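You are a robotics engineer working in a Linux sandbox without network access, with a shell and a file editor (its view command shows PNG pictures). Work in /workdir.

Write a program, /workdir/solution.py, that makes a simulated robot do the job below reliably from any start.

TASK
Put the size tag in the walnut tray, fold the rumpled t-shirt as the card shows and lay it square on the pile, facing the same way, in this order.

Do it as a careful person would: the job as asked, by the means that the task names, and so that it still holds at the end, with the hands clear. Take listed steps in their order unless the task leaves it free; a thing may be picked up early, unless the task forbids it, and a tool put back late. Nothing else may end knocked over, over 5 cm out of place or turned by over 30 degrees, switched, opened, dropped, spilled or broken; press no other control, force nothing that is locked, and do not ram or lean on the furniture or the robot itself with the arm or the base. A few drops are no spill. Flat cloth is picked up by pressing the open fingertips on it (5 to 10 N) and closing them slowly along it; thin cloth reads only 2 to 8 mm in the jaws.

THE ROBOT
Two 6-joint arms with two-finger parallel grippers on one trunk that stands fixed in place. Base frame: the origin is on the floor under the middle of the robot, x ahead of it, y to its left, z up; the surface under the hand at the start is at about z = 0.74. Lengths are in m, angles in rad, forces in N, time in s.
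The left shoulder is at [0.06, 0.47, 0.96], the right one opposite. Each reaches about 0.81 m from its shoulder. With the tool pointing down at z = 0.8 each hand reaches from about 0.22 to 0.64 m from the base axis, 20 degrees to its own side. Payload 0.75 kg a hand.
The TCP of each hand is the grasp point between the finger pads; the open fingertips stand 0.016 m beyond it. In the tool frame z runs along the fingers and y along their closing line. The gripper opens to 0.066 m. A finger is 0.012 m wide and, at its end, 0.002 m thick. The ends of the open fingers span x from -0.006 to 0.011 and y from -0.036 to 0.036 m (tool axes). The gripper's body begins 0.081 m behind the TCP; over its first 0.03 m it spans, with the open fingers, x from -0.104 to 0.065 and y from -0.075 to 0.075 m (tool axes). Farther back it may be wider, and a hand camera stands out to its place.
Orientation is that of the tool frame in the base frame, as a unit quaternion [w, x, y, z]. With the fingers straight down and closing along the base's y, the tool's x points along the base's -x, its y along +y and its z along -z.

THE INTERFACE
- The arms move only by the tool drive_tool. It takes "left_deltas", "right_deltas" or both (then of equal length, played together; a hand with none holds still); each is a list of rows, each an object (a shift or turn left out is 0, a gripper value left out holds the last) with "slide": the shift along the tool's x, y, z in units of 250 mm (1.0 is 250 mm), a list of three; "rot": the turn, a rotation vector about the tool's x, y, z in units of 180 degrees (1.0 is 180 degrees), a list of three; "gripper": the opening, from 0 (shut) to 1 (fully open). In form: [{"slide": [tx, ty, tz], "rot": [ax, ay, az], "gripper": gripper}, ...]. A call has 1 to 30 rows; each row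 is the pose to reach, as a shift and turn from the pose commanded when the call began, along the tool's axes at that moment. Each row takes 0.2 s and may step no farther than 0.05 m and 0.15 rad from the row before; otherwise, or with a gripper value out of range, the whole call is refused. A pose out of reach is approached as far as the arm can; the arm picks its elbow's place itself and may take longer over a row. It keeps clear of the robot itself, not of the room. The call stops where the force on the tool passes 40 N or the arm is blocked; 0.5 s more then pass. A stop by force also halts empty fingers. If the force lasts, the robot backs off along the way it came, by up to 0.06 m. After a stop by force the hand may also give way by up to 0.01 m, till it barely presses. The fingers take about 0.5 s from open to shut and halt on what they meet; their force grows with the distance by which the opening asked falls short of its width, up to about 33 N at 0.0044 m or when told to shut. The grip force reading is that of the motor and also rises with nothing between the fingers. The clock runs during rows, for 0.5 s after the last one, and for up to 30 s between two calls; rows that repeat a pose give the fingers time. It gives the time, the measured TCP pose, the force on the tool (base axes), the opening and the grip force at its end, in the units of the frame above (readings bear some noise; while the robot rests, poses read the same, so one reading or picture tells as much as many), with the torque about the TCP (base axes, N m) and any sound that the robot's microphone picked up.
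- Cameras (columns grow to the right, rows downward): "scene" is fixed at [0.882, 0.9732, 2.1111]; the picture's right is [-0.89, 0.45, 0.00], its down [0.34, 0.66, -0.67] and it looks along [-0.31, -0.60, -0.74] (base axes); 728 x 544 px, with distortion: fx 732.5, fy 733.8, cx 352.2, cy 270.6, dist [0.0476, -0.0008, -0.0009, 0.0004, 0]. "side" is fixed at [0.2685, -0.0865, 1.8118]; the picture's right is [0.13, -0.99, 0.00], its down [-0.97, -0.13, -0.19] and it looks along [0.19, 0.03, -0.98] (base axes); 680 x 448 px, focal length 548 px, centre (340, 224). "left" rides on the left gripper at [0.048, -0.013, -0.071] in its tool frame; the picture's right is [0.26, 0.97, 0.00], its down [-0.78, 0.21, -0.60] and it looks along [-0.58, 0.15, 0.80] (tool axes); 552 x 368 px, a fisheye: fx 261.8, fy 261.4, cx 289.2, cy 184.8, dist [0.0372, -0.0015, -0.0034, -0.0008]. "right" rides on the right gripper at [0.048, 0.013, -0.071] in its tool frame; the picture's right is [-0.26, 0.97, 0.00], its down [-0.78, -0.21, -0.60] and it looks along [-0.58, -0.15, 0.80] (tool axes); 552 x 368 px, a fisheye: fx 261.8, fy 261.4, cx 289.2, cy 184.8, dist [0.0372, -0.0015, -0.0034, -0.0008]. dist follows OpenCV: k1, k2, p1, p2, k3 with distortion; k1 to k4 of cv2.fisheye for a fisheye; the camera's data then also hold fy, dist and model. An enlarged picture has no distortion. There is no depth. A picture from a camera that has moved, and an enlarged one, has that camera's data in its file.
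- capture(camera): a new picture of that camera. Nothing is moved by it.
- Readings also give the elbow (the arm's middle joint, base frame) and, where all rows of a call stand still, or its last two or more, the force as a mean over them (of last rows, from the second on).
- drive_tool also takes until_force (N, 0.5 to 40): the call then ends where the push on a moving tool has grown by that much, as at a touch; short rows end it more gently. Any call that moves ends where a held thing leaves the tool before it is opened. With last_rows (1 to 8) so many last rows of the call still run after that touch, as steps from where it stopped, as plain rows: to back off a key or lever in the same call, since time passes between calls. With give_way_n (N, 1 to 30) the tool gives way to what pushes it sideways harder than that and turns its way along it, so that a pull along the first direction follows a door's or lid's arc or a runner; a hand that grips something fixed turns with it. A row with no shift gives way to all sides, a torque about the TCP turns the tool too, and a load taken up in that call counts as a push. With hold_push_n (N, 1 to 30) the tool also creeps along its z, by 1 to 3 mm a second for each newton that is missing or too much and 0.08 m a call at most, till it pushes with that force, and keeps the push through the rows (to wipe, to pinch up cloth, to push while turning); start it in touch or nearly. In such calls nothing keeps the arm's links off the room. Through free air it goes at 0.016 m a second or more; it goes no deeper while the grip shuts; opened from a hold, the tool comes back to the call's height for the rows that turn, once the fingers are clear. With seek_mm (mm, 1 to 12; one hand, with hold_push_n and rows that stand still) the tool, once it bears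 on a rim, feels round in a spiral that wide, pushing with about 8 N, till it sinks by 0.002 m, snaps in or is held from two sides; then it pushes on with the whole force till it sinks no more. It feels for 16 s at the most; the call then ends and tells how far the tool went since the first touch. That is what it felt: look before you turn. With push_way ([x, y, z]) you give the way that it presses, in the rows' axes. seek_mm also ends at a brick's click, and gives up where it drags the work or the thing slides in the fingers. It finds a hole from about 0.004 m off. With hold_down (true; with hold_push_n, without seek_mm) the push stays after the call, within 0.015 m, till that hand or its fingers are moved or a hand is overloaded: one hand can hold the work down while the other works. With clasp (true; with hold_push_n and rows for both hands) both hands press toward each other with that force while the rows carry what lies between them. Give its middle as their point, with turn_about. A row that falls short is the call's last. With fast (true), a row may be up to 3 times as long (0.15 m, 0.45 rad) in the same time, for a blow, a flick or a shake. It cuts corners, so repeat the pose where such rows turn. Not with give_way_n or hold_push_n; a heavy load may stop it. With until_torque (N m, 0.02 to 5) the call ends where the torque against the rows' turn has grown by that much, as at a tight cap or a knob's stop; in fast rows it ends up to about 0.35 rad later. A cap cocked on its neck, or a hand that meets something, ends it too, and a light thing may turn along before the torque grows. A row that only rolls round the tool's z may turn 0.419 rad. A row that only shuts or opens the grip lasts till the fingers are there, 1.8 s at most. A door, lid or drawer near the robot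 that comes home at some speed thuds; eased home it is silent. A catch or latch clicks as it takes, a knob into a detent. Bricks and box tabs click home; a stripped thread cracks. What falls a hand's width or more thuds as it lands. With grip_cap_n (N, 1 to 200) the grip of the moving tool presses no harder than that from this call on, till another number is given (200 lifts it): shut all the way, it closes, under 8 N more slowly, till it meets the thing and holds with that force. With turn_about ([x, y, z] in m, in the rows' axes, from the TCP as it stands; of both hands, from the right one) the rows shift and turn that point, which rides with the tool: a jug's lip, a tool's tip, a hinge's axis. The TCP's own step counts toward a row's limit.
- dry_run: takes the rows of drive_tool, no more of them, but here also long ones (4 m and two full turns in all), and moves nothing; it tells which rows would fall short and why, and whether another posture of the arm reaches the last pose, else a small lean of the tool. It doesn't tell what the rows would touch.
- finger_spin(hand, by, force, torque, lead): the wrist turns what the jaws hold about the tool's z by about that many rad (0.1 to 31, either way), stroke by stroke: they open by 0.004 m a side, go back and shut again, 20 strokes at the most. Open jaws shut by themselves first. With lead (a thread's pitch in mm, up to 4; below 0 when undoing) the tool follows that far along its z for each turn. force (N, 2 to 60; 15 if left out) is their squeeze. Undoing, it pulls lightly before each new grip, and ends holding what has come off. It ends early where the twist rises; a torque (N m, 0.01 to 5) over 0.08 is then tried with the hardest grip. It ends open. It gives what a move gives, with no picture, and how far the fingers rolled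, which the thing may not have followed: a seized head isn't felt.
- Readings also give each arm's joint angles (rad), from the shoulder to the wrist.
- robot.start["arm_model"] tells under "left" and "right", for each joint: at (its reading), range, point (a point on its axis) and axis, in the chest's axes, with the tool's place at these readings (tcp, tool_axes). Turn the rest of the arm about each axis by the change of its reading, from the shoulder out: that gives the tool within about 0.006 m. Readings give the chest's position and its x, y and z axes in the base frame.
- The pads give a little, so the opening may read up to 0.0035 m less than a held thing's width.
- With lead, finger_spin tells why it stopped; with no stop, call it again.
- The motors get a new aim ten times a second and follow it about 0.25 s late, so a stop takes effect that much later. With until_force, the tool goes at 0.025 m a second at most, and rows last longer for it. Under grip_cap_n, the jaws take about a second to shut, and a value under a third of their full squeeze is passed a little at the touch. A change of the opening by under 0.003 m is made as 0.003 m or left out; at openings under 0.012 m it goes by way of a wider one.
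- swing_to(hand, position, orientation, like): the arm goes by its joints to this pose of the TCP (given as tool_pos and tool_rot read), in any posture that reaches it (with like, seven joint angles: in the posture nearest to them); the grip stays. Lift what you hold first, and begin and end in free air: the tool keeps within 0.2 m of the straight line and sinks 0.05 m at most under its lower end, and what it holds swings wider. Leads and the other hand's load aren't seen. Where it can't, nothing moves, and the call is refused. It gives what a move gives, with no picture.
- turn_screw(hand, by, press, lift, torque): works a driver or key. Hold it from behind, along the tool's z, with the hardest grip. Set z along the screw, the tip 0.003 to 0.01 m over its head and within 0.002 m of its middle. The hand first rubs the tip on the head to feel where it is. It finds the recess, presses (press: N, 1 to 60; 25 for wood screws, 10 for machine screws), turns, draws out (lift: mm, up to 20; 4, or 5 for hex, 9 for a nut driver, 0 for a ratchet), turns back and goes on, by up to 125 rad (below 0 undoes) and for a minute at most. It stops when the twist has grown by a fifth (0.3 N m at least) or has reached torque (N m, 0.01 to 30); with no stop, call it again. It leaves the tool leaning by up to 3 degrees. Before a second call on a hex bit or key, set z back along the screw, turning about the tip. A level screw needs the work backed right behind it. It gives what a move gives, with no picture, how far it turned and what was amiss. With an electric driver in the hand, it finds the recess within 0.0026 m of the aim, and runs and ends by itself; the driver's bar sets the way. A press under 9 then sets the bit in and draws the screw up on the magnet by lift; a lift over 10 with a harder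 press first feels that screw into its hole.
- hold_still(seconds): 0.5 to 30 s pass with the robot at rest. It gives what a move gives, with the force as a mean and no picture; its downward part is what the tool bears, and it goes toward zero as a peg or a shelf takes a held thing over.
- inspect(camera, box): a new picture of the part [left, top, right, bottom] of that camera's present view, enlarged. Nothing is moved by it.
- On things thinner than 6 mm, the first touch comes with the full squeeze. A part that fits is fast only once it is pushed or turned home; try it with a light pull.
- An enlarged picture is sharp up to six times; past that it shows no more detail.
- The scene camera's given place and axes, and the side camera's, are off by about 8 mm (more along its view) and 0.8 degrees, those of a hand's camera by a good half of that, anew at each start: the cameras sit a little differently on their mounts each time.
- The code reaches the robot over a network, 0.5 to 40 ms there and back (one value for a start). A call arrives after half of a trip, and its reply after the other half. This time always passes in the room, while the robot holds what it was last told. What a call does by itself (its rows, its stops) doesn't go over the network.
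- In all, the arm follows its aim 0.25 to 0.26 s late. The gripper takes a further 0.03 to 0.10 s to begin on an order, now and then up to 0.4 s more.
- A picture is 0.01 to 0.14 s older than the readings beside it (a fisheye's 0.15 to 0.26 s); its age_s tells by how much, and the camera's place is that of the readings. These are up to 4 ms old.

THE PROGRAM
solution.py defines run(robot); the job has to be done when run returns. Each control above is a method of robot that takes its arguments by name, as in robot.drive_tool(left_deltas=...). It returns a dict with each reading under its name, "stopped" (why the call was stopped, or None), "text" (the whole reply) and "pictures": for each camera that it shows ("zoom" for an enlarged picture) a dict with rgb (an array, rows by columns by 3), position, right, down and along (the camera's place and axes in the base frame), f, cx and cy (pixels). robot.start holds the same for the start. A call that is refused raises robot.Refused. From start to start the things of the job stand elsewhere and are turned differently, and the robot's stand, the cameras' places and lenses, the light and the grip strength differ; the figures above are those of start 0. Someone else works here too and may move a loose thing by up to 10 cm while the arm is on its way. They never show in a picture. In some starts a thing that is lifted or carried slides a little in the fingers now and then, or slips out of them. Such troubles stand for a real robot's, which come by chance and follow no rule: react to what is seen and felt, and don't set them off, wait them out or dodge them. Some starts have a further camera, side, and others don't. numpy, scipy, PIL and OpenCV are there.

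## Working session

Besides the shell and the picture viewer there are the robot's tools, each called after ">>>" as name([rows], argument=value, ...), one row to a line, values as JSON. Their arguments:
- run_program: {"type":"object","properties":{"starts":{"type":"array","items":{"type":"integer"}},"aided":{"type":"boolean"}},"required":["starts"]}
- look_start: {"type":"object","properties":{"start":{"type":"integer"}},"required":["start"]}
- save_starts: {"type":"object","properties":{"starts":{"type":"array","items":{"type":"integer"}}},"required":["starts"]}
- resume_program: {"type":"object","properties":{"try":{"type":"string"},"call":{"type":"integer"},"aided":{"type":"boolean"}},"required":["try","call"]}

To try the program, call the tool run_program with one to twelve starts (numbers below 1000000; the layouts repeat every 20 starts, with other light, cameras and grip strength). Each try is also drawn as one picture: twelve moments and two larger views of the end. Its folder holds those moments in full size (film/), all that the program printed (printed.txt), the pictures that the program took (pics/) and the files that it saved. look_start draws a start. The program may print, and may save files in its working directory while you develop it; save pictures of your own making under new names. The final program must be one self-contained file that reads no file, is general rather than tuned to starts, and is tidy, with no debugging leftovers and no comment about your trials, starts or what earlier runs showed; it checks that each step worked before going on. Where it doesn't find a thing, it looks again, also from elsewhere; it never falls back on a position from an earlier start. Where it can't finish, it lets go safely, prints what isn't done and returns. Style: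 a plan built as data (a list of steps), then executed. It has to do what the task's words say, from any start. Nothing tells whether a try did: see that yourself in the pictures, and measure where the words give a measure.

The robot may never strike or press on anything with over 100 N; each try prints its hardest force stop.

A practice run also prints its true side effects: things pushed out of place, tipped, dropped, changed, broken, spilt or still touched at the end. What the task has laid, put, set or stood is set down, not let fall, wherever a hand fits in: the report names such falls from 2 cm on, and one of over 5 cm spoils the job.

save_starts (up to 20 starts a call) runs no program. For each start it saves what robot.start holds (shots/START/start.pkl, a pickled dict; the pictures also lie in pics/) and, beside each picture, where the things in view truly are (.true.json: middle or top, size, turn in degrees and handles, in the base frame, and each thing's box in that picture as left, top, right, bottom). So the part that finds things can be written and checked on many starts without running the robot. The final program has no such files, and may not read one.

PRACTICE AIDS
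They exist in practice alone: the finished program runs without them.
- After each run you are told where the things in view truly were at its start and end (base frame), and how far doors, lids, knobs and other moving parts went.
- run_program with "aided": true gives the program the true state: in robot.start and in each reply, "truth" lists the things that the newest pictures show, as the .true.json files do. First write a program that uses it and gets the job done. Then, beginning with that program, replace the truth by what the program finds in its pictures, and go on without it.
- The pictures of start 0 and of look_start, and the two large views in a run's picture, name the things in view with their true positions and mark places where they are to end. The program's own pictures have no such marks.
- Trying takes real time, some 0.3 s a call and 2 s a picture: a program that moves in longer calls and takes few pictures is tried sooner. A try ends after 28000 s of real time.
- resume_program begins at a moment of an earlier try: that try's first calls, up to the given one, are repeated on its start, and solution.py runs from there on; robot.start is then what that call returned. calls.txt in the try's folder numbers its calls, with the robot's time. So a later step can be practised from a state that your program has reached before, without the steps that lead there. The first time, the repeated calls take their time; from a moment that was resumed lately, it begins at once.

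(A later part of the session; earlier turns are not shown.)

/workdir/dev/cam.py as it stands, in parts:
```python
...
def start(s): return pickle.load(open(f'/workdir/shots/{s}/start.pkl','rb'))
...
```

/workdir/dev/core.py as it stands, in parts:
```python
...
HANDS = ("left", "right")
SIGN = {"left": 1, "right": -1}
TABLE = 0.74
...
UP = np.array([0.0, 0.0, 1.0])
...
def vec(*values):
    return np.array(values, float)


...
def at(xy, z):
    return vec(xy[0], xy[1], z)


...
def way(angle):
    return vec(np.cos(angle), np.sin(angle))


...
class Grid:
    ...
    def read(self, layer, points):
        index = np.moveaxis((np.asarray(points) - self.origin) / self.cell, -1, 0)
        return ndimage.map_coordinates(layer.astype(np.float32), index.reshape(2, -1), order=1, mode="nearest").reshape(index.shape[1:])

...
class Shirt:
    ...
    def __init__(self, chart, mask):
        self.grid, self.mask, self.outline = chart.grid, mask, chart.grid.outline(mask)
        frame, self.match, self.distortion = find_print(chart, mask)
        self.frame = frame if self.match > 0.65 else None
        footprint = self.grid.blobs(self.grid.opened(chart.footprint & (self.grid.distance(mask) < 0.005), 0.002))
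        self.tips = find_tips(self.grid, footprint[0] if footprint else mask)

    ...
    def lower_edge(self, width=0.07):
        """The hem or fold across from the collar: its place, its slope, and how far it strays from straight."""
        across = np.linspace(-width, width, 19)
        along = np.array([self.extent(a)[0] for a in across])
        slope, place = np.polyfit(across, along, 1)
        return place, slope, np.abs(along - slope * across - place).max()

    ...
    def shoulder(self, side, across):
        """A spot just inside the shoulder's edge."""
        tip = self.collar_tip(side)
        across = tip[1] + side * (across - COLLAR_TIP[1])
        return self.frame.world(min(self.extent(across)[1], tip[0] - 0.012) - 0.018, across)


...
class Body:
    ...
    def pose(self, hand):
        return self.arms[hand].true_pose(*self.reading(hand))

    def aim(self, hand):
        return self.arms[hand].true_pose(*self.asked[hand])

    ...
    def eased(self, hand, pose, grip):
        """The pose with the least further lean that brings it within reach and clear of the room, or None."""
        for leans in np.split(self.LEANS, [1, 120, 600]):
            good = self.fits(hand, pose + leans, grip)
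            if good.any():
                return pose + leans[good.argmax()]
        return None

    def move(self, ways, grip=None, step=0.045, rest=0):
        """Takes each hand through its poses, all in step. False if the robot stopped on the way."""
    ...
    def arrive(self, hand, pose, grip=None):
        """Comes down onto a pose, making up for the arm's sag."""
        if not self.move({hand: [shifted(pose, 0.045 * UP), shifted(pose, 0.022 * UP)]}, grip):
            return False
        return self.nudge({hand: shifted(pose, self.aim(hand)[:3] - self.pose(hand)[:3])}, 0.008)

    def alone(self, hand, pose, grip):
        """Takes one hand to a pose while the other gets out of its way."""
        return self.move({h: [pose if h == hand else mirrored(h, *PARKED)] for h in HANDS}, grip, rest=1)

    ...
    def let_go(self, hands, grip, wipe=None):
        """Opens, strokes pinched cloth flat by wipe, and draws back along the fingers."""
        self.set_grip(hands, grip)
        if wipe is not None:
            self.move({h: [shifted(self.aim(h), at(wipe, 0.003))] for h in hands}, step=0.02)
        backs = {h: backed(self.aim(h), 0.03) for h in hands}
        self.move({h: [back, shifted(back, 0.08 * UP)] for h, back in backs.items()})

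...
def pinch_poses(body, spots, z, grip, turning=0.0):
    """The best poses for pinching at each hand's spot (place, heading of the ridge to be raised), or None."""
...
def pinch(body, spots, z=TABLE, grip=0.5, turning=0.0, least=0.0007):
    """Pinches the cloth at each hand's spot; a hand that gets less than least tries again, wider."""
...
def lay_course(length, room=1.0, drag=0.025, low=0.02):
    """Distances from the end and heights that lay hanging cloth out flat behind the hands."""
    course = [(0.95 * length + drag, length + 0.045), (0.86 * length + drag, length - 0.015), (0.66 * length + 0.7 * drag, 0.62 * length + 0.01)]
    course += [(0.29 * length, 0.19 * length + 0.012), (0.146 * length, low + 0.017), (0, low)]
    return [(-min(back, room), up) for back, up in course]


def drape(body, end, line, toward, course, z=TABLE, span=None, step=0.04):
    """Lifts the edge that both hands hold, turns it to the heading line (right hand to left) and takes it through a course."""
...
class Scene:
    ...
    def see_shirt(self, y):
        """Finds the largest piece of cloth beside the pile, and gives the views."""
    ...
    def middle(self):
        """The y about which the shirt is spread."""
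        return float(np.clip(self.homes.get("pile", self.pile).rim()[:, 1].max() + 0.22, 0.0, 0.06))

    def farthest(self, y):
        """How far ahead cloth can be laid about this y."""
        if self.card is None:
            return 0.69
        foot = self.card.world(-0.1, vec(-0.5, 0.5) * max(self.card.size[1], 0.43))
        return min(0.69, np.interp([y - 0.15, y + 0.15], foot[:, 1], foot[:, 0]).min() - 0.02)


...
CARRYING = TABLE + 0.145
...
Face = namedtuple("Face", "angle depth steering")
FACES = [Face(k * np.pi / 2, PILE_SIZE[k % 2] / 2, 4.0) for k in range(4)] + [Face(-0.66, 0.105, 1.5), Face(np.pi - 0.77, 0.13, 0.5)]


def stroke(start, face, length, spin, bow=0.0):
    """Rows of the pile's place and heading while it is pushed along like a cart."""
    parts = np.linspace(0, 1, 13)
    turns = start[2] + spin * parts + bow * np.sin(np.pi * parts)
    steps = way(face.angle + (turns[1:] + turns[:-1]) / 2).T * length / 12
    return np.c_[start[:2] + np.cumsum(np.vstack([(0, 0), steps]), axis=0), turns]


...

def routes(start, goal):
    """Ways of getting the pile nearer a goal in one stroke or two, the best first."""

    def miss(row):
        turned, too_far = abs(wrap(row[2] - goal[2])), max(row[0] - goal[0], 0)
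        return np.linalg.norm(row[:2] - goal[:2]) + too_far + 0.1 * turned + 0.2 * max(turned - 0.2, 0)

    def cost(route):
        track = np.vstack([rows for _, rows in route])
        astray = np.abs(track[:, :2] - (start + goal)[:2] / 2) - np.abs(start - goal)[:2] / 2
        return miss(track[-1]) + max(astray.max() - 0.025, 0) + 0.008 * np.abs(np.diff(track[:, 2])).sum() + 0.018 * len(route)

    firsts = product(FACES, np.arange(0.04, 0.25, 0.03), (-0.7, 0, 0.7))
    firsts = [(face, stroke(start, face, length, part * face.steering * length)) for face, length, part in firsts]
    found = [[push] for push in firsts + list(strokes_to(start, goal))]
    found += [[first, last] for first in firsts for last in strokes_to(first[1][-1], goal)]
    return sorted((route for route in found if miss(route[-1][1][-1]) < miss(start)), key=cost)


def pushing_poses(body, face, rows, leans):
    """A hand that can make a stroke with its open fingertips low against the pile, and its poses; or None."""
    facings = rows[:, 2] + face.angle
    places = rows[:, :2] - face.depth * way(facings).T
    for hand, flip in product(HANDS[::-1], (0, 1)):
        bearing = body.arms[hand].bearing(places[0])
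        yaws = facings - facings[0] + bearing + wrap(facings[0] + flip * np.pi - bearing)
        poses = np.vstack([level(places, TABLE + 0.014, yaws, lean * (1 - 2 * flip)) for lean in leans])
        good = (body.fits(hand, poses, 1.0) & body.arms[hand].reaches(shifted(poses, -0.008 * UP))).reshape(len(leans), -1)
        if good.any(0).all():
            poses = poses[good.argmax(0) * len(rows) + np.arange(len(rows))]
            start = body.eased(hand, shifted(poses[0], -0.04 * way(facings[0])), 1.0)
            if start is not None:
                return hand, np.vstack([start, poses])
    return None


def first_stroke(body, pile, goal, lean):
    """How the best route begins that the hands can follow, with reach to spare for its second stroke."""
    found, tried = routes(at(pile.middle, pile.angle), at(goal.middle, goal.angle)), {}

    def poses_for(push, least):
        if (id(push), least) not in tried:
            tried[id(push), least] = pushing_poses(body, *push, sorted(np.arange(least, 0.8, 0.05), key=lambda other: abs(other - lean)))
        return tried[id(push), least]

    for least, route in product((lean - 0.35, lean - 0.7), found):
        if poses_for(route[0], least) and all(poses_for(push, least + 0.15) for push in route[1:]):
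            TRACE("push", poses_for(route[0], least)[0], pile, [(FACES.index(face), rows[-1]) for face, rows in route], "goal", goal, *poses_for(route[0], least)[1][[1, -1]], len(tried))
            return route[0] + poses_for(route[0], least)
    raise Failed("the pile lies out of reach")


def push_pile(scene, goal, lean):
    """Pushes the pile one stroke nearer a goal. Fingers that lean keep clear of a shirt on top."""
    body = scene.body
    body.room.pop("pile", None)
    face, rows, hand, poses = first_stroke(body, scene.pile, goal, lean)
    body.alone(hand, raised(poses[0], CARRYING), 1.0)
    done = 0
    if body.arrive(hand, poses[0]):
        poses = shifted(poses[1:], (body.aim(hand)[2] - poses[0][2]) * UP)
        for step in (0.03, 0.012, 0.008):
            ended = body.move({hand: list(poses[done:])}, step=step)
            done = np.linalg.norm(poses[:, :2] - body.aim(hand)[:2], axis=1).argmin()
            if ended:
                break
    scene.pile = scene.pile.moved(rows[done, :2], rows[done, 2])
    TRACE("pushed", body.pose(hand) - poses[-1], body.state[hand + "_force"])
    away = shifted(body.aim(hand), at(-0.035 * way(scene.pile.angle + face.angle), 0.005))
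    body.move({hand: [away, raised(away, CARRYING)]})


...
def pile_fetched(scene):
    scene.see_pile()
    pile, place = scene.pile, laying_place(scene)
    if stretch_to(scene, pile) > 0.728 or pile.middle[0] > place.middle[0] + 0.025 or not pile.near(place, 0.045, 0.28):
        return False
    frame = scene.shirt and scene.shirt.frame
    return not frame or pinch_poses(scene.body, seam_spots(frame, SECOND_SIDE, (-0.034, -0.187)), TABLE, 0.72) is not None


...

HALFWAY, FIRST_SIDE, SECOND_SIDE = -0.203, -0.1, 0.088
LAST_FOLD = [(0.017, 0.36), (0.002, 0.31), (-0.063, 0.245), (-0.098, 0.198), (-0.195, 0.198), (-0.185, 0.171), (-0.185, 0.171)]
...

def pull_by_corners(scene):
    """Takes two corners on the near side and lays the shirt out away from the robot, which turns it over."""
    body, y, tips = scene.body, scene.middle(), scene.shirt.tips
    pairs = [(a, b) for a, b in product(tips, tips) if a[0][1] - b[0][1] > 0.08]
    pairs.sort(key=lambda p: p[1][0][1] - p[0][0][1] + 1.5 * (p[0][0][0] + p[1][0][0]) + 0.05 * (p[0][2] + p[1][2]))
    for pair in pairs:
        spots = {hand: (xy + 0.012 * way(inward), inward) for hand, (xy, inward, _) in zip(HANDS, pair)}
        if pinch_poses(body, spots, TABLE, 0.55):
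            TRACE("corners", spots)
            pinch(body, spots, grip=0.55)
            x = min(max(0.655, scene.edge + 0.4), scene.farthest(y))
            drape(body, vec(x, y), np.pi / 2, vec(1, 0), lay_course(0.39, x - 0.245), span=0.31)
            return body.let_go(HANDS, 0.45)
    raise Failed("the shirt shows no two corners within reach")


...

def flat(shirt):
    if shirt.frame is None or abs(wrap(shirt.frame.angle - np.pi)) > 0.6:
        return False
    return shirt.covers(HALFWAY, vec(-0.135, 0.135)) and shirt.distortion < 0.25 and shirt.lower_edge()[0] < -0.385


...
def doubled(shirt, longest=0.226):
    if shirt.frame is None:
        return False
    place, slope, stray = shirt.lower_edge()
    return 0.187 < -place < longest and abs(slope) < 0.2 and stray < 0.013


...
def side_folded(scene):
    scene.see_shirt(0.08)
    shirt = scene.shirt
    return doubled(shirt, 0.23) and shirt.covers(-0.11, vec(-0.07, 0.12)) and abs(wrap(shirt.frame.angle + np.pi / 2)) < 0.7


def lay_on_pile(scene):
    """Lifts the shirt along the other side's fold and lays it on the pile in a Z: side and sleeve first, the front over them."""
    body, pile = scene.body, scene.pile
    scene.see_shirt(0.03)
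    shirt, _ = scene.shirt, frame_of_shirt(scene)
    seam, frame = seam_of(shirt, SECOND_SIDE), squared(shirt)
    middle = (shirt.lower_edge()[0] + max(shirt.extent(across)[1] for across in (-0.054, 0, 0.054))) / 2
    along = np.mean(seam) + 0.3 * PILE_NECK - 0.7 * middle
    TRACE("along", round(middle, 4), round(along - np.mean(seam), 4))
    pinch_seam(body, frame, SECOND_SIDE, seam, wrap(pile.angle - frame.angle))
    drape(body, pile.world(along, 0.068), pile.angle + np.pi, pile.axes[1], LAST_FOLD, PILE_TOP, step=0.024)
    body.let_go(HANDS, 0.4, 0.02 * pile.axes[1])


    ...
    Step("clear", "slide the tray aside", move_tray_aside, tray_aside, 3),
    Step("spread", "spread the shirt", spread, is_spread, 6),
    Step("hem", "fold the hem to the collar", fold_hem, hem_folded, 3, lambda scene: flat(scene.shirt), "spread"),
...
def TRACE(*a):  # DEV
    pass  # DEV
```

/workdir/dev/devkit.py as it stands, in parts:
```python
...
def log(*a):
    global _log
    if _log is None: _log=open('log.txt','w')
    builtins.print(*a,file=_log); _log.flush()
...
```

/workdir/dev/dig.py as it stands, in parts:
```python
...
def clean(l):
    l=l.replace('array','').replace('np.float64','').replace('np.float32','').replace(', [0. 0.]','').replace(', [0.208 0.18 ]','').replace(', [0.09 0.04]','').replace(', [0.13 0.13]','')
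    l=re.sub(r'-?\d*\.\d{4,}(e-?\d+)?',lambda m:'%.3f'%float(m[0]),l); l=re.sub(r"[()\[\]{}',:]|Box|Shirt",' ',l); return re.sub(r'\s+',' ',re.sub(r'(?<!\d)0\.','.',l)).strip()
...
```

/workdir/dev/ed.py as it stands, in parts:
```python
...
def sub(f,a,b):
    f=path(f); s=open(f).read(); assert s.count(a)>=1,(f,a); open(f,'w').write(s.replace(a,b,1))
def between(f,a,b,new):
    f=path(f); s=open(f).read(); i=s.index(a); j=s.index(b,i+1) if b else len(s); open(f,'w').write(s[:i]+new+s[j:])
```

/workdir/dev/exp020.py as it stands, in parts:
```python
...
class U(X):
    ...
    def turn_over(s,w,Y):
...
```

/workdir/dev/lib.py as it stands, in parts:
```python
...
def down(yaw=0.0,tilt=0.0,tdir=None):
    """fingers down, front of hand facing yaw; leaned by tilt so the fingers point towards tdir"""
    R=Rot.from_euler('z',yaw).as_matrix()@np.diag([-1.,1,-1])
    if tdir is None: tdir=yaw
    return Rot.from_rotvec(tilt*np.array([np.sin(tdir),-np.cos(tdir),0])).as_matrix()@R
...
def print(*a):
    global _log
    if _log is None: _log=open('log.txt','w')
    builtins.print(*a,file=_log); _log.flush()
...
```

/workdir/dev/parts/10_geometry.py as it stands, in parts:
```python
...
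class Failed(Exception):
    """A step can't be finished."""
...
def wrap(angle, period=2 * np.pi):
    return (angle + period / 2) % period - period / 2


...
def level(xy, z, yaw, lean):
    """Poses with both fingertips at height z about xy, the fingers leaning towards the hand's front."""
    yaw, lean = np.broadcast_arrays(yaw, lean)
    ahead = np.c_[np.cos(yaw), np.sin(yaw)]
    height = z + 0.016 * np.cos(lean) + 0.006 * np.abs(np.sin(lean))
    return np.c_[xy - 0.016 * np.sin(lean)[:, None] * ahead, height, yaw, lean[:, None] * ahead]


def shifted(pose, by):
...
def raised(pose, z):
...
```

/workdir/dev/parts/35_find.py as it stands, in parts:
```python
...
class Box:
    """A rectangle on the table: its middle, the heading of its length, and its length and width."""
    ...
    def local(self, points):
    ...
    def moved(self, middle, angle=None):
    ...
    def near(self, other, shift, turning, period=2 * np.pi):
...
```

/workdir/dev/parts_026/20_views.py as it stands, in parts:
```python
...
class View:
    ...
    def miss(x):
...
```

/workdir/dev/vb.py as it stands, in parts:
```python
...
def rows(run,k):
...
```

View /workdir/v/b.png

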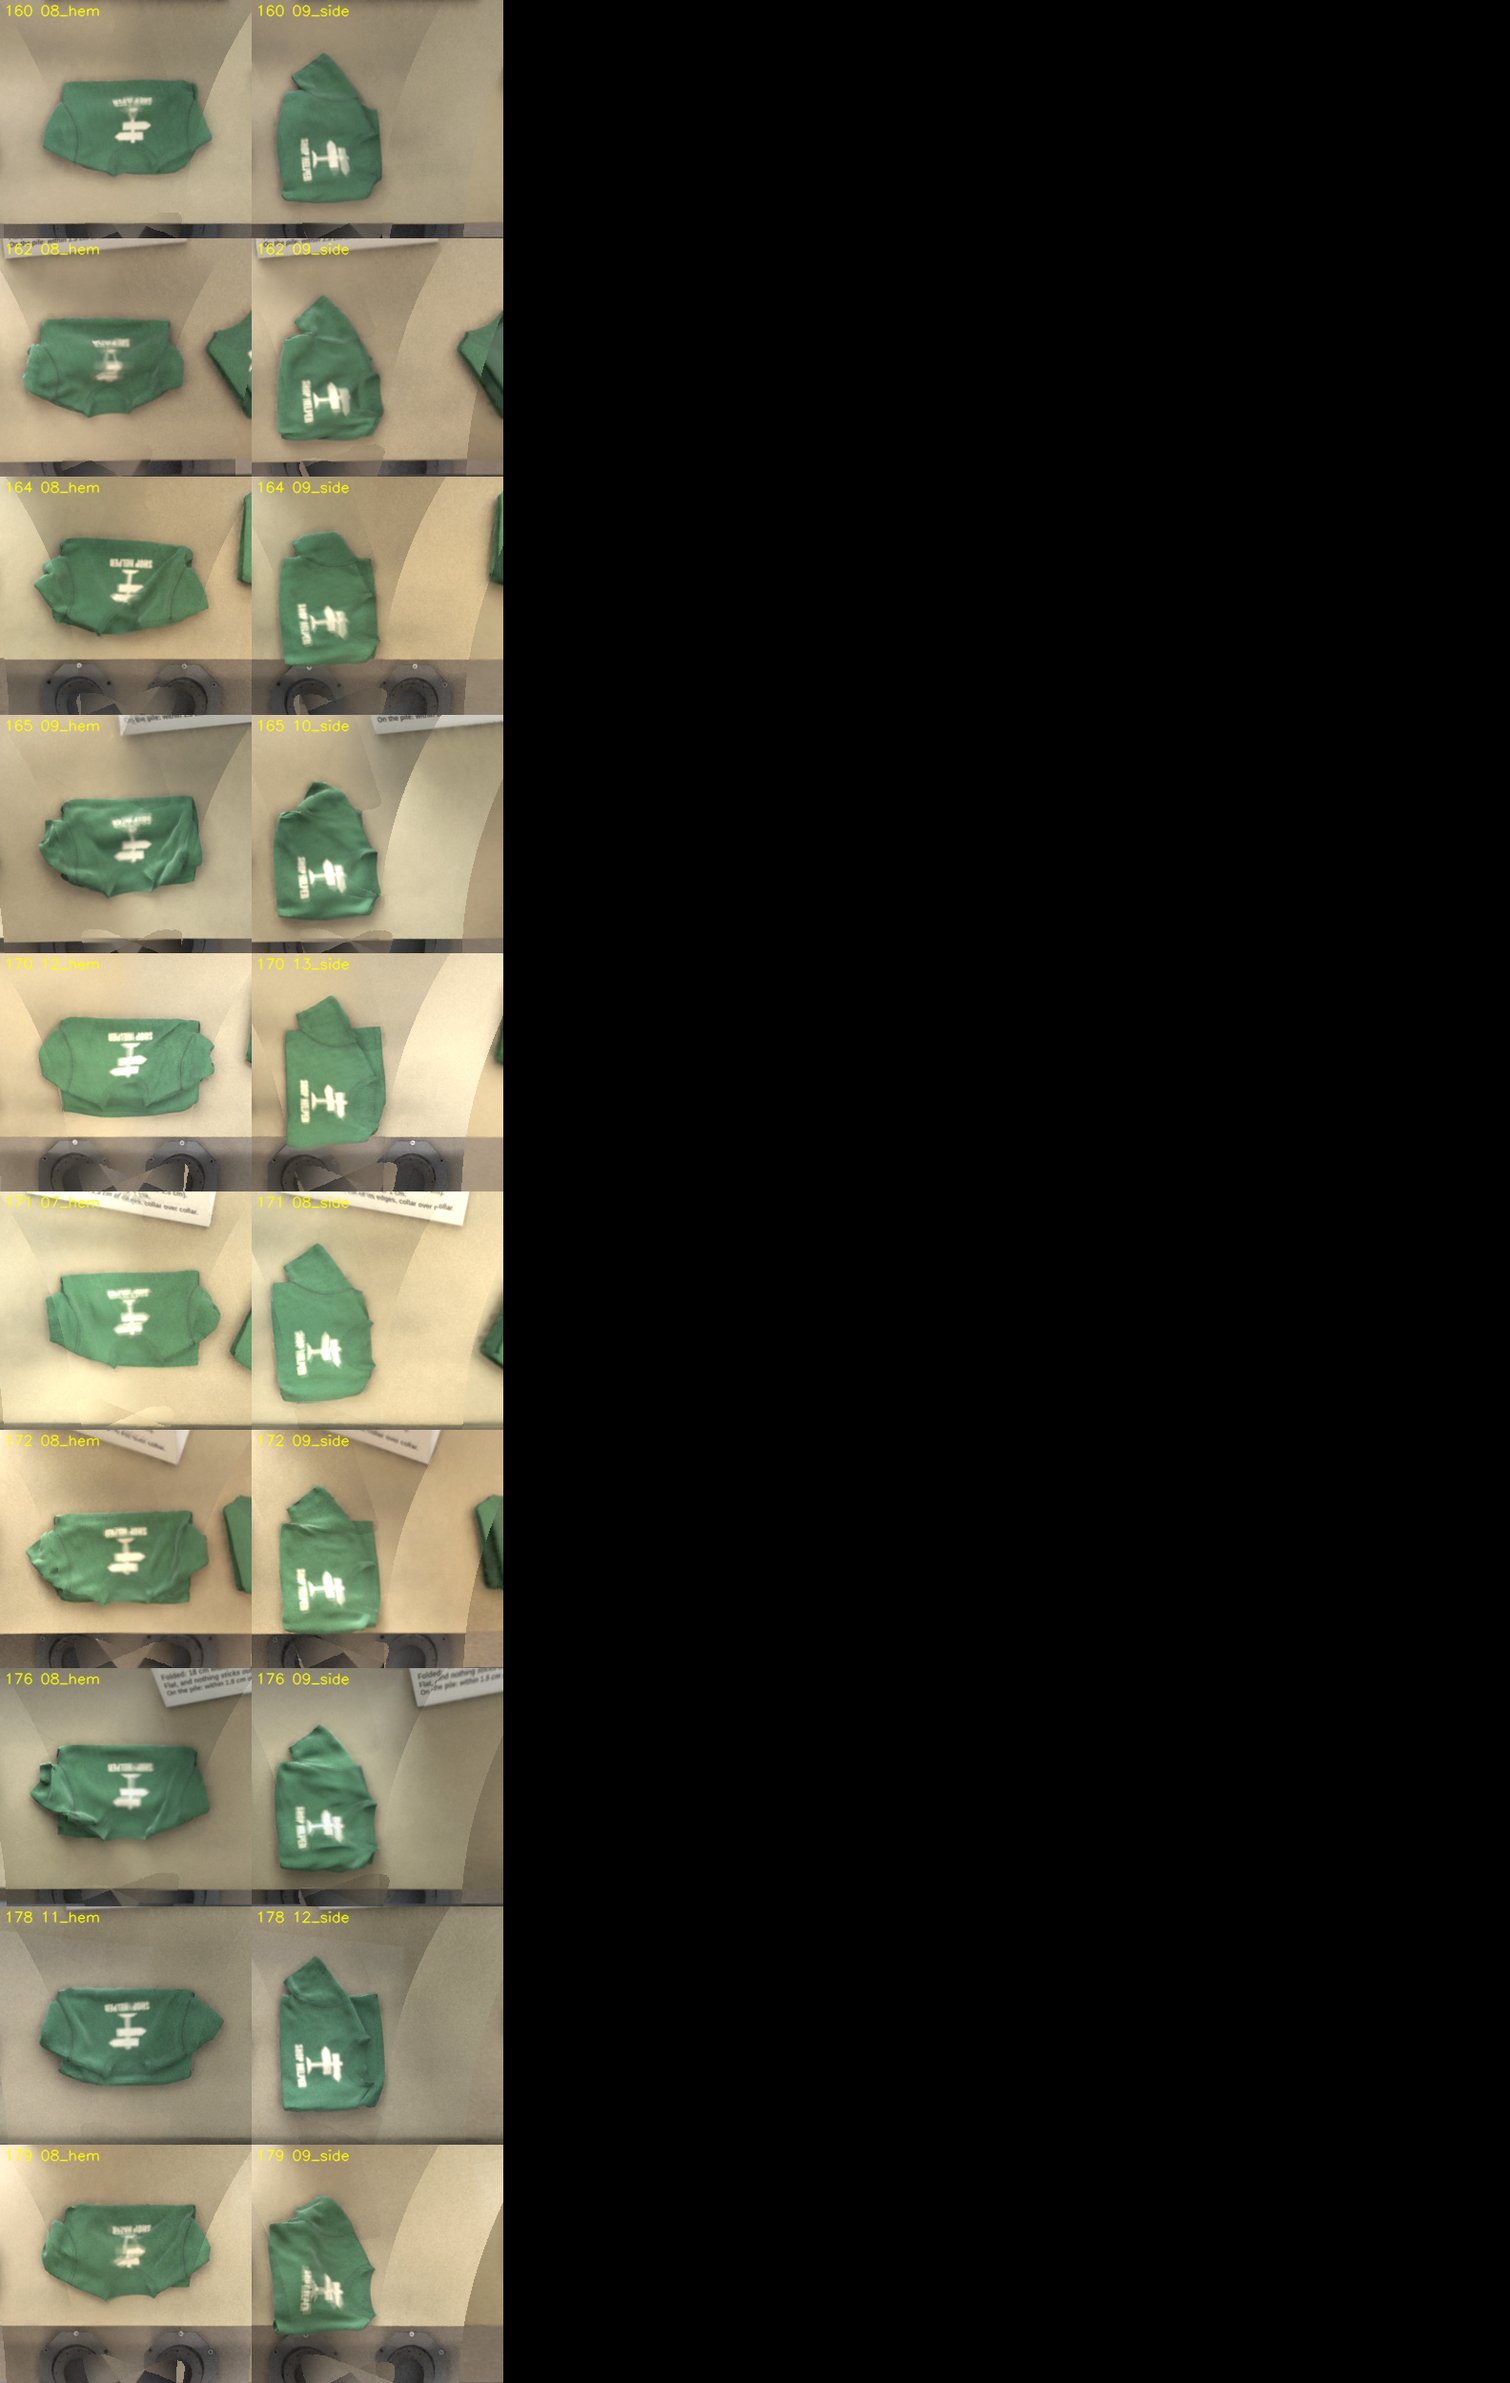

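View /workdir/v/a.png

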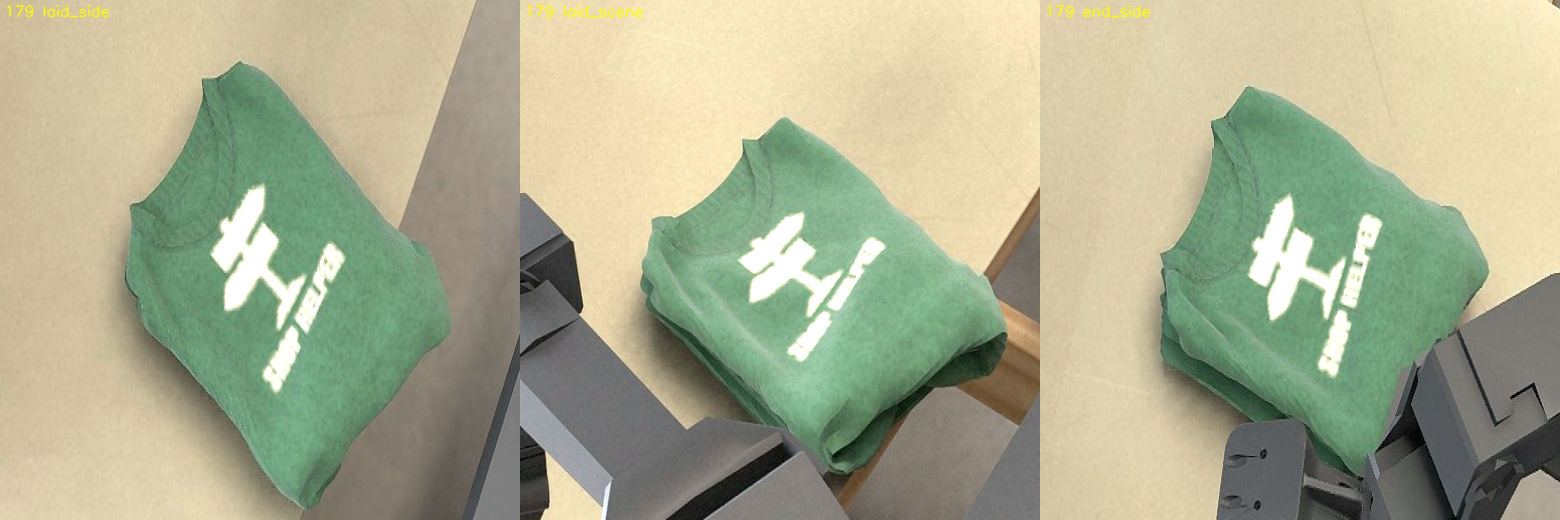

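```bash
cd /workdir/dev; python3 - <<'E'
import re,glob
n=0
for d in sorted(glob.glob('/workdir/runs/02[2-7]_start*')):
    st=None
    try: L=open(d+'/log.txt').read().split('\n')
    except: continue
    for i,l in enumerate(L):
        if l.startswith('step'): st=l.split()[1]
        if l.startswith('draped'):
            n+=1
            try: o=[float(v) for v in re.search(r'\[(.*?)\]',l)[1].split(',')]
            except: continue
            if min(o)<0.0009: print(d[14:],st,o,[x[:150] for x in L[i-4:i] if x.startswith(('pinch','lifted','  STOP','  note'))])
print(n)
E
grep -l -i "slip" /workdir/runs/02[2-7]_start*/*.txt | head; cat parts/35_find.py | sed -n '/def find_tips/,/^def [a-z]/p'; cat bench.py
```

```text
022_start7 None [0.0037, 0.0] ["pinch 70.5 {'left': (0.0041, array([ 0.0028, -0.0033,  0.0022])), 'right': (0.0041, array([0.0024, 0.0028, 0.0033]))}", '  STOPPED drive_tool 73.1 stopped in row 4 (right hand): the held thing left the tool; the commanded pose is now the measured one']
023_start100 lay [0.0, 0.0] ["pinch 288.8 {'left': (0.0, array([ 0.001 , -0.0016, -0.0021])), 'right': (0.0, array([ 0.0012,  0.0006, -0.0016]))}", "pinch 294.5 {'left': (0.0, array([ 0.0002, -0.    , -0.0034])), 'right': (0.0, array([ 0.0003,  0.0007, -0.0031]))}"]
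023_start106 lay [0.0, 0.0039] ["pinch 288.7 {'left': (0.0, array([ 0.0055,  0.0002, -0.0135]))}"]
026_start157 spread [0.005, 0.0] ["pinch 268.8 {'left': (0.0061, array([ 0.0032, -0.0053,  0.004 ])), 'right': (0.003, array([0.0051, 0.0056, 0.0055]))}", '  STOPPED drive_tool 272.9 stopped in row 15 (right hand): the held thing left the tool; the commanded pose is now the measured one']
026_start157 hem [0.0004, 0.0019] ["pinch 365.1 {'left': (0.0, array([-0.0002, -0.0026,  0.0024])), 'right': (0.0051, array([0.0023, 0.0001, 0.0021]))}", "pinch 375.1 {'left': (0.0019, array([-0.0012, -0.0034,  0.0029]))}", '  STOPPED drive_tool 377.0 stopped in row 4 (left hand): the held thing left the tool; the commanded pose is now the measured one']
306
def find_tips(grid, mask, arm=0.035):
    """The sharp corners of a mask's outline: place, the heading into the cloth, and their angle."""
    outline = ndimage.gaussian_filter1d(grid.outline(mask), 1.0, axis=0, mode="wrap")
    steps = int(arm / grid.cell / 1.1)
    before, after = unit(np.roll(outline, steps, 0) - outline), unit(np.roll(outline, -steps, 0) - outline)
    inward = unit(before + after)
    angle = np.arccos(np.clip((before * after).sum(1), -1, 1))
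    angle[grid.read(mask, outline + 0.01 * inward) < 0.5] = np.pi
    sharpest = (angle == ndimage.minimum_filter1d(angle, 2 * steps + 1, mode="wrap")) & (angle < 2.2)
    return [(outline[i], heading(inward[i]), angle[i]) for i in np.nonzero(sharpest)[0]]


def straight_edge(points):
"""dev wrapper: runs core.run with logging, saved views and (when aided) truth beside the estimates"""
import os, pickle, time, copy, traceback, builtins, numpy as np, cv2
import core as C
from devkit import log, Spy, startno
class S: cap=3600; step='start'; n=0; r=None; scene=None
def short(t):
    if t is None: return None
    if 'own_corners' in t: return f"own {t['own_corners']} neck {t['neck']} top {t['top_z']} corners {t['corners']}"
    return f"{t['centre']} yaw {t['yaw']} tilt {t.get('tilt')}"
def pack(v):
    w=copy.copy(v); w.rgb=cv2.imencode('.jpg',v.rgb,[cv2.IMWRITE_JPEG_QUALITY,96,cv2.IMWRITE_JPEG_SAMPLING_FACTOR,cv2.IMWRITE_JPEG_SAMPLING_FACTOR_444])[1]; return w
def trace(*a):
    T=S.r.T
    if a[0]=='views':
        if a[1]:
            S.n+=1; S.last=f'v{S.n:02d}_{S.step}'
            if S.step=='survey': S.pending=(S.last,a[1])
            else: pickle.dump(([pack(v) for v in a[1]],dict(T)),open(S.last+'.pkl','wb'))
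        return
    if a[0]=='survey': pickle.dump(([pack(v) for v in S.pending[1]],dict(T)),open(S.pending[0]+'.pkl','wb'))
    if a[0]=='step':
        S.step=a[1]
        if time.time()-S.T0>S.cap: raise TimeoutError('capped')
    if a[0]=='see':
        names={'tag':['size tag'],'hover':['size tag'],'tray':['walnut tray','size tag'],'pile':['top','bottom'],'shirt':['shirt'],'laid':['shirt','top']}[a[1]]
        log(*a,S.last,'| truth',*[short(T.get(n)) for n in names]); return
    log(*a)
def bench(robot,setup=None):
    T0=time.time(); S.T0=T0; S.r=Spy(robot); C.TRACE=trace; C.print=lambda *a:(log('PRINT',*a),builtins.print(*a))
    try:
        if setup: setup(startno())
        C.run(S.r)
    except Exception: log('CRASH',traceback.format_exc()); builtins.print('CRASH')
    log('real',round(time.time()-T0))
```

```bash
cd /workdir/dev; cp -r parts parts_027; cat ed.py; cat t_plan.py; cat sumplan.sh; python3 - <<'E'
import re,glob
seen={}
for d in sorted(glob.glob('/workdir/runs/02[3-7]_start*')):
    k=int(d.split('start')[1])%20
    for l in open(d+'/log.txt'):
        if l.startswith('survey'):
            from dig import clean
            seen[k]=clean(l)[:90]
for k in sorted(seen): print(k,seen[k])
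E
```

```text
import glob
def path(f): return glob.glob(f'/workdir/dev/parts/{f}*')[0] if f[0].isdigit() else f
def sub(f,a,b):
    f=path(f); s=open(f).read(); assert s.count(a)>=1,(f,a); open(f,'w').write(s.replace(a,b,1))
def between(f,a,b,new):
    f=path(f); s=open(f).read(); i=s.index(a); j=s.index(b,i+1) if b else len(s); open(f,'w').write(s[:i]+new+s[j:])
import sys,time,numpy as np,core as C, world as W
from core import *
np.set_printoptions(precision=3,suppress=True,linewidth=200)
rng=np.random.default_rng(int(__import__('os').environ.get('SEED',1)))
for k in map(int,sys.argv[1:]):
    w=W.World(k); b=Body(w); sc=Scene(b); sc.edge=w.edge; sc.pile=w.pile; sc.card=w.card
    for height in (0.05, 0.12, 0.19, 0.265):
        back = 0.56 * (height - 0.05); b.room["card", height] = (Box(w.card.world(back / 2, 0), w.card.angle, (0.2 - back, 0.43)), TABLE + height)
    home=sc.homes["pile"]=sc.pile; out=f'{k} {home.middle} {np.degrees(home.angle):.0f}'
    def tr(*a):
        global out
        if a[0]=='push': out+=f'\n     {a[1][0]} '+' > '.join(f's{s} {r[0]:.3f},{r[1]:.3f},{np.degrees(r[2]):.0f}' for s,r in a[3])+f' lean {a[6][4:]@way(a[2].angle+FACES[a[3][0][0]].angle):.2f},{a[7][4:]@way(a[3][0][1][2]+FACES[a[3][0][0]].angle):.2f} n{a[-1]}'
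    C.TRACE=tr; P={}; b.move=lambda w,*a,**k:(P.update({h:v[-1] for h,v in w.items()}),True)[1]; b.arrive=lambda h,p:(P.update({h:p}),True)[1]; b.aim=lambda h:P.get(h,np.zeros(6))
    for name,goal,leans,ok in (('fetch',laying_place(sc),0.2,lambda:stretch_to(sc,sc.pile)<0.728 and sc.pile.middle[0]<laying_place(sc).middle[0]+0.025 and sc.pile.near(laying_place(sc),0.045,0.28)),('back',home,0.42,lambda:sc.pile.near(home,0.026,0.3))):
        out+=f'\n  {name}'
        for n in range(5):
            t=time.time()
            try: push_pile(sc,goal,leans)
            except Failed as e: out+=' FAILED'; break
            out+=f' {time.time()-t:.1f}s'; sc.pile=sc.pile.moved(sc.pile.middle+rng.normal(0,0.007,2),sc.pile.angle+rng.normal(0,0.04))
            if ok(): break
        else: out+=' NOT'
    print(out)
for s in "$@"; do awk '/^[0-9]/{printf "\n%s: ", $1} /fetch/{printf "F "} /back/{printf "| B "} /^     /{printf "%s%s ", $1, $2} /NOT|FAILED/{printf "!!! "}' /tmp/plan$s.txt > /tmp/sum$s.txt; done; paste /tmp/sum$1.txt /tmp/sum$2.txt | column -t -s $'\t' 2>/dev/null || paste /tmp/sum$1.txt /tmp/sum$2.txt
0 survey .198 .6 .826 -.017 .0 .2 .433 .496 -.414 24.0 .208 .181 .371 .249 -74.7 .129 .126 .
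1 survey .246 .6 .855 -.080 -11.7 .2 .427 .448 -.282 -5.8 .207 .177 .451 .408 16.0 .127 .126
2 survey .198 .6 .795 .087 5.1 .2 .426 .423 -.302 31.4 .207 .179 .432 .408 75.4 .13 .128 .40
3 survey .192 .6 .749 -.140 -21.6 .2 .426 .401 -.266 -23.7 .209 .176 .356 .357 -58.0 .128 .1
4 survey .294 .6 .891 .096 11.1 .2 .435 .561 -.342 -6.3 .209 .178 .495 .335 53.6 .13 .123 .5
5 survey .195 .474 .797 -.188 5.5 .2 .432 .447 -.432 -19.7 .207 .179 .335 .184 60.1 .131 .12
6 survey .177 .6 .767 -.065 9.5 .2 .43 .379 -.361 -6.8 .208 .177 .406 .282 -88.6 .126 .127 .
7 survey .198 .6 .752 .007 -12.6 .2 .437 .500 -.406 25.6 .207 .18 .424 .365 -57.1 .126 .112 
8 survey .198 .6 .752 .010 6.7 .2 .412 .519 -.355 -2.0 .207 .177 .350 .354 -79.9 .13 .126 .4
9 survey .297 .6 .859 .379 -14.0 .2 .18 .539 -.410 -21.1 .209 .178 .556 .407 33.8 .128 .125 
10 survey .291 .6 .893 -.073 -4.8 .2 .434 .542 -.372 -11.0 .208 .178 .392 .245 11.5 .128 .129
11 survey .183 .6 .781 .005 -10.8 .2 .432 .389 -.344 -27.9 .208 .177 .425 .408 -87.7 .129 .12
12 survey .243 .6 .834 .094 -22.4 .2 .523 .454 -.317 9.7 .206 .177 .525 .267 21.0 .13 .129 .4
13 survey .201 .6 .850 .118 4.7 .2 .603 .417 -.369 17.5 .208 .179 .345 .337 -59.2 .128 .126 .
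14 survey .246 .6 .851 -.035 -16.7 .2 .436 .481 -.269 -4.2 .208 .177 .411 .290 71.1 .128 .127
15 survey .180 .6 .770 -.031 14.0 .2 .427 .406 -.280 -26.0 .208 .175 .362 .282 61.2 .128 .127
16 survey .207 .525 .771 -.278 9.9 .2 .415 .405 -.530 2.5 .207 .183 .455 .221 -73.8 .129 .127
17 survey .246 .522 .851 -.048 -4.3 .2 .422 .484 -.460 -13.9 .363 .094 75.6 .135 .13 .465 -.4
18 survey .183 .522 .826 -.066 2.5 .2 .433 .474 -.421 -30.9 .209 .177 .350 .251 77.9 .13 .123
19 survey .297 .6 .876 .051 2.8 .2 .421 .509 -.401 -3.1 .209 .179 .424 .319 -90.2 .129 .129 .
```

```bash
cd /workdir/dev; python3 - <<'E'
from ed import *
# ---- pile
between('60','FACES = [','\n\n\ndef stroke','''FACES = [Face(k * np.pi / 2, depth, 4.0) for k, depth in enumerate((0.113, 0.096, 0.127, 0.092))]
FACES += [Face(-0.62, 0.11, 1.5), Face(np.pi - 0.56, 0.126, 0.5)]''')
sub('60','def routes(start, goal):\n    """Ways of getting the pile nearer a goal in one stroke or two, the best first."""','def routes(start, goal, edge):\n    """Ways of getting the pile nearer a goal in one stroke or two, the best first."""')
sub('60','''        return miss(track[-1]) + max(astray.max() - 0.025, 0) + 0.008 * np.abs(np.diff(track[:, 2])).sum() + 0.018 * len(route)
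''','''        overhang = min(edge + 0.105, start[0]) - track[:, 0].min()
        effort = 0.008 * np.abs(np.diff(track[:, 2])).sum() + 0.018 * len(route)
        return miss(track[-1]) + max(astray.max() - 0.025, 0) + 4 * max(overhang, 0) + effort
''')
sub('60','level(places, TABLE + 0.014, yaws','level(places, TABLE + 0.008, yaws')
sub('60','''            start = body.eased(hand, shifted(poses[0], -0.04 * way(facings[0])), 1.0)
            if start is not None:
                return hand, np.vstack([start, poses])''','''            start = body.eased(hand, shifted(poses[0], at(-0.04 * way(facings[0]), 0.011)), 1.0)
            if start is not None:
                return hand, np.vstack([start, (start + poses[0]) / 2, poses])''')
sub('60','''def first_stroke(body, pile, goal, lean):''','''def first_stroke(scene, goal, lean):''')
sub('60','''    found, tried = routes(at(pile.middle, pile.angle), at(goal.middle, goal.angle)), {}
''','''    body, pile = scene.body, scene.pile
    found, tried = routes(at(pile.middle, pile.angle), at(goal.middle, goal.angle), scene.edge), {}
''')
sub('60','*poses_for(route[0], least)[1][[1, -1]]','*poses_for(route[0], least)[1][[2, -1]]')
between('60','    face, rows, hand, poses = first_stroke','    TRACE("pushed"','''    face, rows, hand, poses = first_stroke(scene, goal, lean)
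    body.alone(hand, raised(poses[0], CARRYING), 1.0)
    if body.arrive(hand, poses[0]) and all(body.skim(hand, part) for part in np.split(poses[1:], [1, 2, 4, 7, 10])):
        done = -1
    else:
        done = np.linalg.norm(poses[2:, :2] - body.pose(hand)[:2], axis=1).argmin()
    scene.pile = scene.pile.moved(rows[done, :2], rows[done, 2])
''')
sub('60','pile.near(place, 0.045, 0.28)','pile.near(place, 0.065, 0.48)')
sub('40','''    def alone(self''','''    def skim(self, hand, poses):
        """Goes through poses just above the table, making up for the arm's sag; after a stop, once more and slowly."""
        poses = shifted(poses, (self.aim(hand) - self.pose(hand))[2] * UP)
        TRACE("skim", round(1000 * (self.pose(hand)[2] - TABLE - 0.016 * np.cos(np.linalg.norm(self.pose(hand)[4:])) - 0.006 * np.sin(np.linalg.norm(self.pose(hand)[4:])))))
        return any(self.move({hand: list(poses)}, step=step) for step in (0.03, 0.01))

    def alone(self''')
# ---- spread
sub('70','HALFWAY, FIRST_SIDE, SECOND_SIDE = -0.203','HALFWAY, FIRST_SIDE, SECOND_SIDE = -0.208')
between('70','def pull_by_corners','def flat(','''def turn_over(scene, span):
    """Lifts the shirt by what both hands hold, so that it hangs out, and lays it out away from the robot."""
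    y = scene.middle()
    x = max(0.655, scene.edge + 0.43)
    course = [(min(out, scene.farthest(y) - x), up) for out, up in lay_course(0.39)]
    drape(scene.body, vec(x, y), np.pi / 2, vec(1, 0), course, span=span)
    scene.body.let_go(HANDS, 0.45)


def pull_by_corners(scene, side=0.0):
    """Takes the shirt by two corners on the near side, or on the side that is turned from it by some angle."""
    tips = [(Box((0, 0), side).local(xy), angle, (xy + 0.012 * way(inward), inward)) for xy, inward, angle in scene.shirt.tips]
    pairs = [(a, b) for a, b in product(tips, tips) if a[0][1] - b[0][1] > 0.08]
    for a, b in sorted(pairs, key=lambda p: p[1][0][1] - p[0][0][1] + 1.5 * (p[0][0][0] + p[1][0][0]) + 0.05 * (p[0][1] + p[1][1])):
        spots = {"left": a[2], "right": b[2]}
        if pinch_poses(scene.body, spots, TABLE, 0.55, -side):
            TRACE("corners", spots)
            pinch(scene.body, spots, grip=0.55, turning=-side)
            return turn_over(scene, 0.31)
    raise Failed("the shirt shows no two corners within reach")


def pull_by_shoulders(scene):
    shirt = scene.shirt
    across = 0.11 if shirt.lower_edge()[0] < -0.28 else 0.072
    spots = {hand: (shirt.shoulder(-SIGN[hand], across), shirt.frame.angle + np.pi / 2) for hand in HANDS}
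    pinch(scene.body, spots, grip=0.45, turning=wrap(np.pi - shirt.frame.angle))
    turn_over(scene, max(np.linalg.norm(spots["left"][0] - spots["right"][0]) + 0.008, 2 * across))


def spread(scene):
    """Each turn shakes out the end that hangs down. Taken by its hem, the shirt comes to lie face up, the collar near."""
    scene.body.room.pop("heap", None)
    if scene.shirt is None:
        scene.see_shirt(np.clip(scene.heap[:, 1].mean(), -0.08, 0.08))
    frame = scene.shirt.frame
    if frame is None:
        pull_by_corners(scene)
    elif abs(wrap(frame.angle - np.pi)) < 1.9:
        pull_by_shoulders(scene)
    else:
        pull_by_corners(scene, frame.angle - np.copysign(np.pi / 2, frame.angle))


''')
sub('70','return 0.187 < -place < longest and abs(slope) < 0.2 and stray < 0.013','return 0.187 < -place < longest and abs(slope) < 0.25 and stray < 0.013')
sub('70','doubled(shirt, 0.23)','doubled(shirt, 0.236)')
sub('36','self.frame = frame if self.match > 0.65 else None','self.frame = frame if self.match > 0.65 and self.distortion < 0.6 else None')
sub('80','spread, is_spread, 6)','spread, is_spread, 10)')
E
grep -n "class Box" -A32 parts/30_map.py parts/20_views.py parts/35_find.py | cut -d- -f3- | head -50; python3 build.py; (SEED=1 OMP_NUM_THREADS=1 python3 t_plan.py $(seq 0 19) > /tmp/plan1.txt & SEED=2 OMP_NUM_THREADS=1 python3 t_plan.py $(seq 0 19) > /tmp/plan2.txt; wait) 2>&1 | tail -5
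```

```text
parts/35_find.py:4:class Box:
    """A rectangle on the table: its middle, the heading of its length, and its length and width."""

    def __init__(self, middle, angle, size=(0, 0)):
        self.middle, self.angle, self.size = np.asarray(middle, float), float(angle), np.asarray(size, float)

    @classmethod
    def about(cls, points):
        middle, size, degrees = cv2.minAreaRect(np.float32(points))
        angle = np.radians(degrees) + (np.pi / 2 if size[0] < size[1] else 0)
        return cls(middle, wrap(angle, np.pi), sorted(size, reverse=True))

    @property
    def axes(self):
        return np.array([way(self.angle), way(self.angle + np.pi / 2)])

    def local(self, points):
        return (np.asarray(points) - self.middle) @ self.axes.T

    def world(self, along, across):
        return self.middle + np.stack(np.broadcast_arrays(along, across), -1) @ self.axes

    def distance(self, points):
        """Signed distance to the outline, positive outside."""
        beyond = np.abs(self.local(points)) - self.size / 2
        return np.linalg.norm(np.maximum(beyond, 0), axis=-1) + np.minimum(beyond.max(-1), 0)

    def moved(self, middle, angle=None):
        return Box(middle, self.angle if angle is None else angle, self.size)

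    def rim(self):
        """The corners and the middles of the sides."""
        return self.world(*(np.array([(1, 1, 1, 0, -1, -1, -1, 0), (1, 0, -1, -1, -1, 0, 1, 1)]) * self.size[:, None] / 2))
```

```bash
cd /workdir/dev; bash sumplan.sh 1 2; grep -A6 -E "^(4|9|10|19) " /tmp/plan1.txt | cut -c1-140
```

```text
	
0: F rs5 rs1 | B rs3 rs4 	0: F rs5 rs1 | B rs3 rs4 
1: F rs2 rs1 | B ls3 rs4 	1: F rs2 rs1 | B ls3 rs4 
2: F rs3 rs1 | B rs3 	2: F rs3 rs3 rs1 | B ls3 rs3 
3: F rs2 rs1 | B rs3 rs4 	3: F rs2 rs1 | B rs3 rs4 
4: F rs5 rs1 | B ls3 rs4 	4: F rs5 rs1 | B ls3 rs4 
5: F rs2 rs1 | B ls3 rs4 rs3 	5: F rs2 rs1 | B rs4 rs3 
6: F rs1 | B rs3 	6: F rs1 | B rs3 
7: F rs5 rs1 | B rs4 rs3 	7: F rs5 rs1 | B rs3 rs0 rs3 
8: F rs5 rs1 | B ls3 rs4 	8: F rs5 rs1 | B rs4 rs3 
9: F rs1 rs5 | B rs4 	9: F rs1 rs5 | B rs4 
10: F rs1 rs5 | B rs4 	10: F rs1 rs3 rs5 | B rs4 
11: F rs5 rs5 rs1 | B rs3 rs4 	11: F rs5 rs1 | B rs3 
12: F rs5 rs1 | B rs3 rs4 	12: F rs5 rs1 | B rs3 rs4 
13: F rs1 | B ls3 rs3 	13: F rs1 | B rs3 
14: F rs2 rs1 | B ls3 rs4 	14: F rs2 rs1 | B rs3 rs4 
15: F rs5 rs1 | B rs3 rs4 	15: F rs5 rs1 | B ls3 rs3 
16: F rs1 | B ls3 rs3 	16: F rs1 | B rs3 
17: F rs5 rs1 | B rs3 rs4 	17: F rs5 rs1 | B rs3 rs4 
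18: F rs2 rs1 | B rs3 rs4 	18: F rs2 rs1 | B rs3 rs4 
19: F rs1 rs5 | B ls3 rs4 rs3 	19: F rs1 rs5 | B ls3 rs4 rs3 
4 [ 0.568 -0.344] -5
  fetch
     r s5 0.398,-0.205,-9 > s1 0.410,-0.116,-13 lean -0.15,0.20 n37 1.4s
     r s1 0.411,-0.117,-13 lean 0.20,0.20 n1 0.4s
  back
     l s3 0.411,-0.240,8 > s4 0.568,-0.344,-5 lean 0.42,0.72 n4 0.4s
     r s4 0.568,-0.344,-5 lean 0.42,0.42 n1 0.6s
--
9 [ 0.546 -0.409] -20
  fetch
     r s1 0.570,-0.343,-20 > s5 0.406,-0.117,-21 lean 0.20,0.20 n2 0.5s
     r s5 0.404,-0.118,-25 lean 0.00,0.20 n1 0.5s
  back
     r s4 0.548,-0.408,-20 lean 0.42,0.42 n1 0.4s
10 [ 0.554 -0.37 ] -10
  fetch
     r s1 0.573,-0.303,-21 > s5 0.412,-0.112,-14 lean 0.20,0.20 n12 0.6s
     r s5 0.410,-0.113,-17 lean -0.05,0.20 n1 0.5s
  back
     r s4 0.560,-0.366,-19 lean 0.42,0.42 n12 0.7s
11 [ 0.391 -0.344] -27
--
19 [ 0.514 -0.405] -2
  fetch
     r s1 0.542,-0.279,-23 > s5 0.412,-0.112,-17 lean 0.20,0.20 n2 0.7s
     r s5 0.413,-0.099,-21 > s3 0.407,-0.116,-17 lean 0.20,0.20 n2 0.6s
  back
     l s3 0.384,-0.227,-1 > s4 0.542,-0.375,-11 lean 0.42,0.62 n295 5.2s
     r s4 0.516,-0.320,1 > s3 0.514,-0.405,-2 lean 0.42,0.42 n4 0.4s
```

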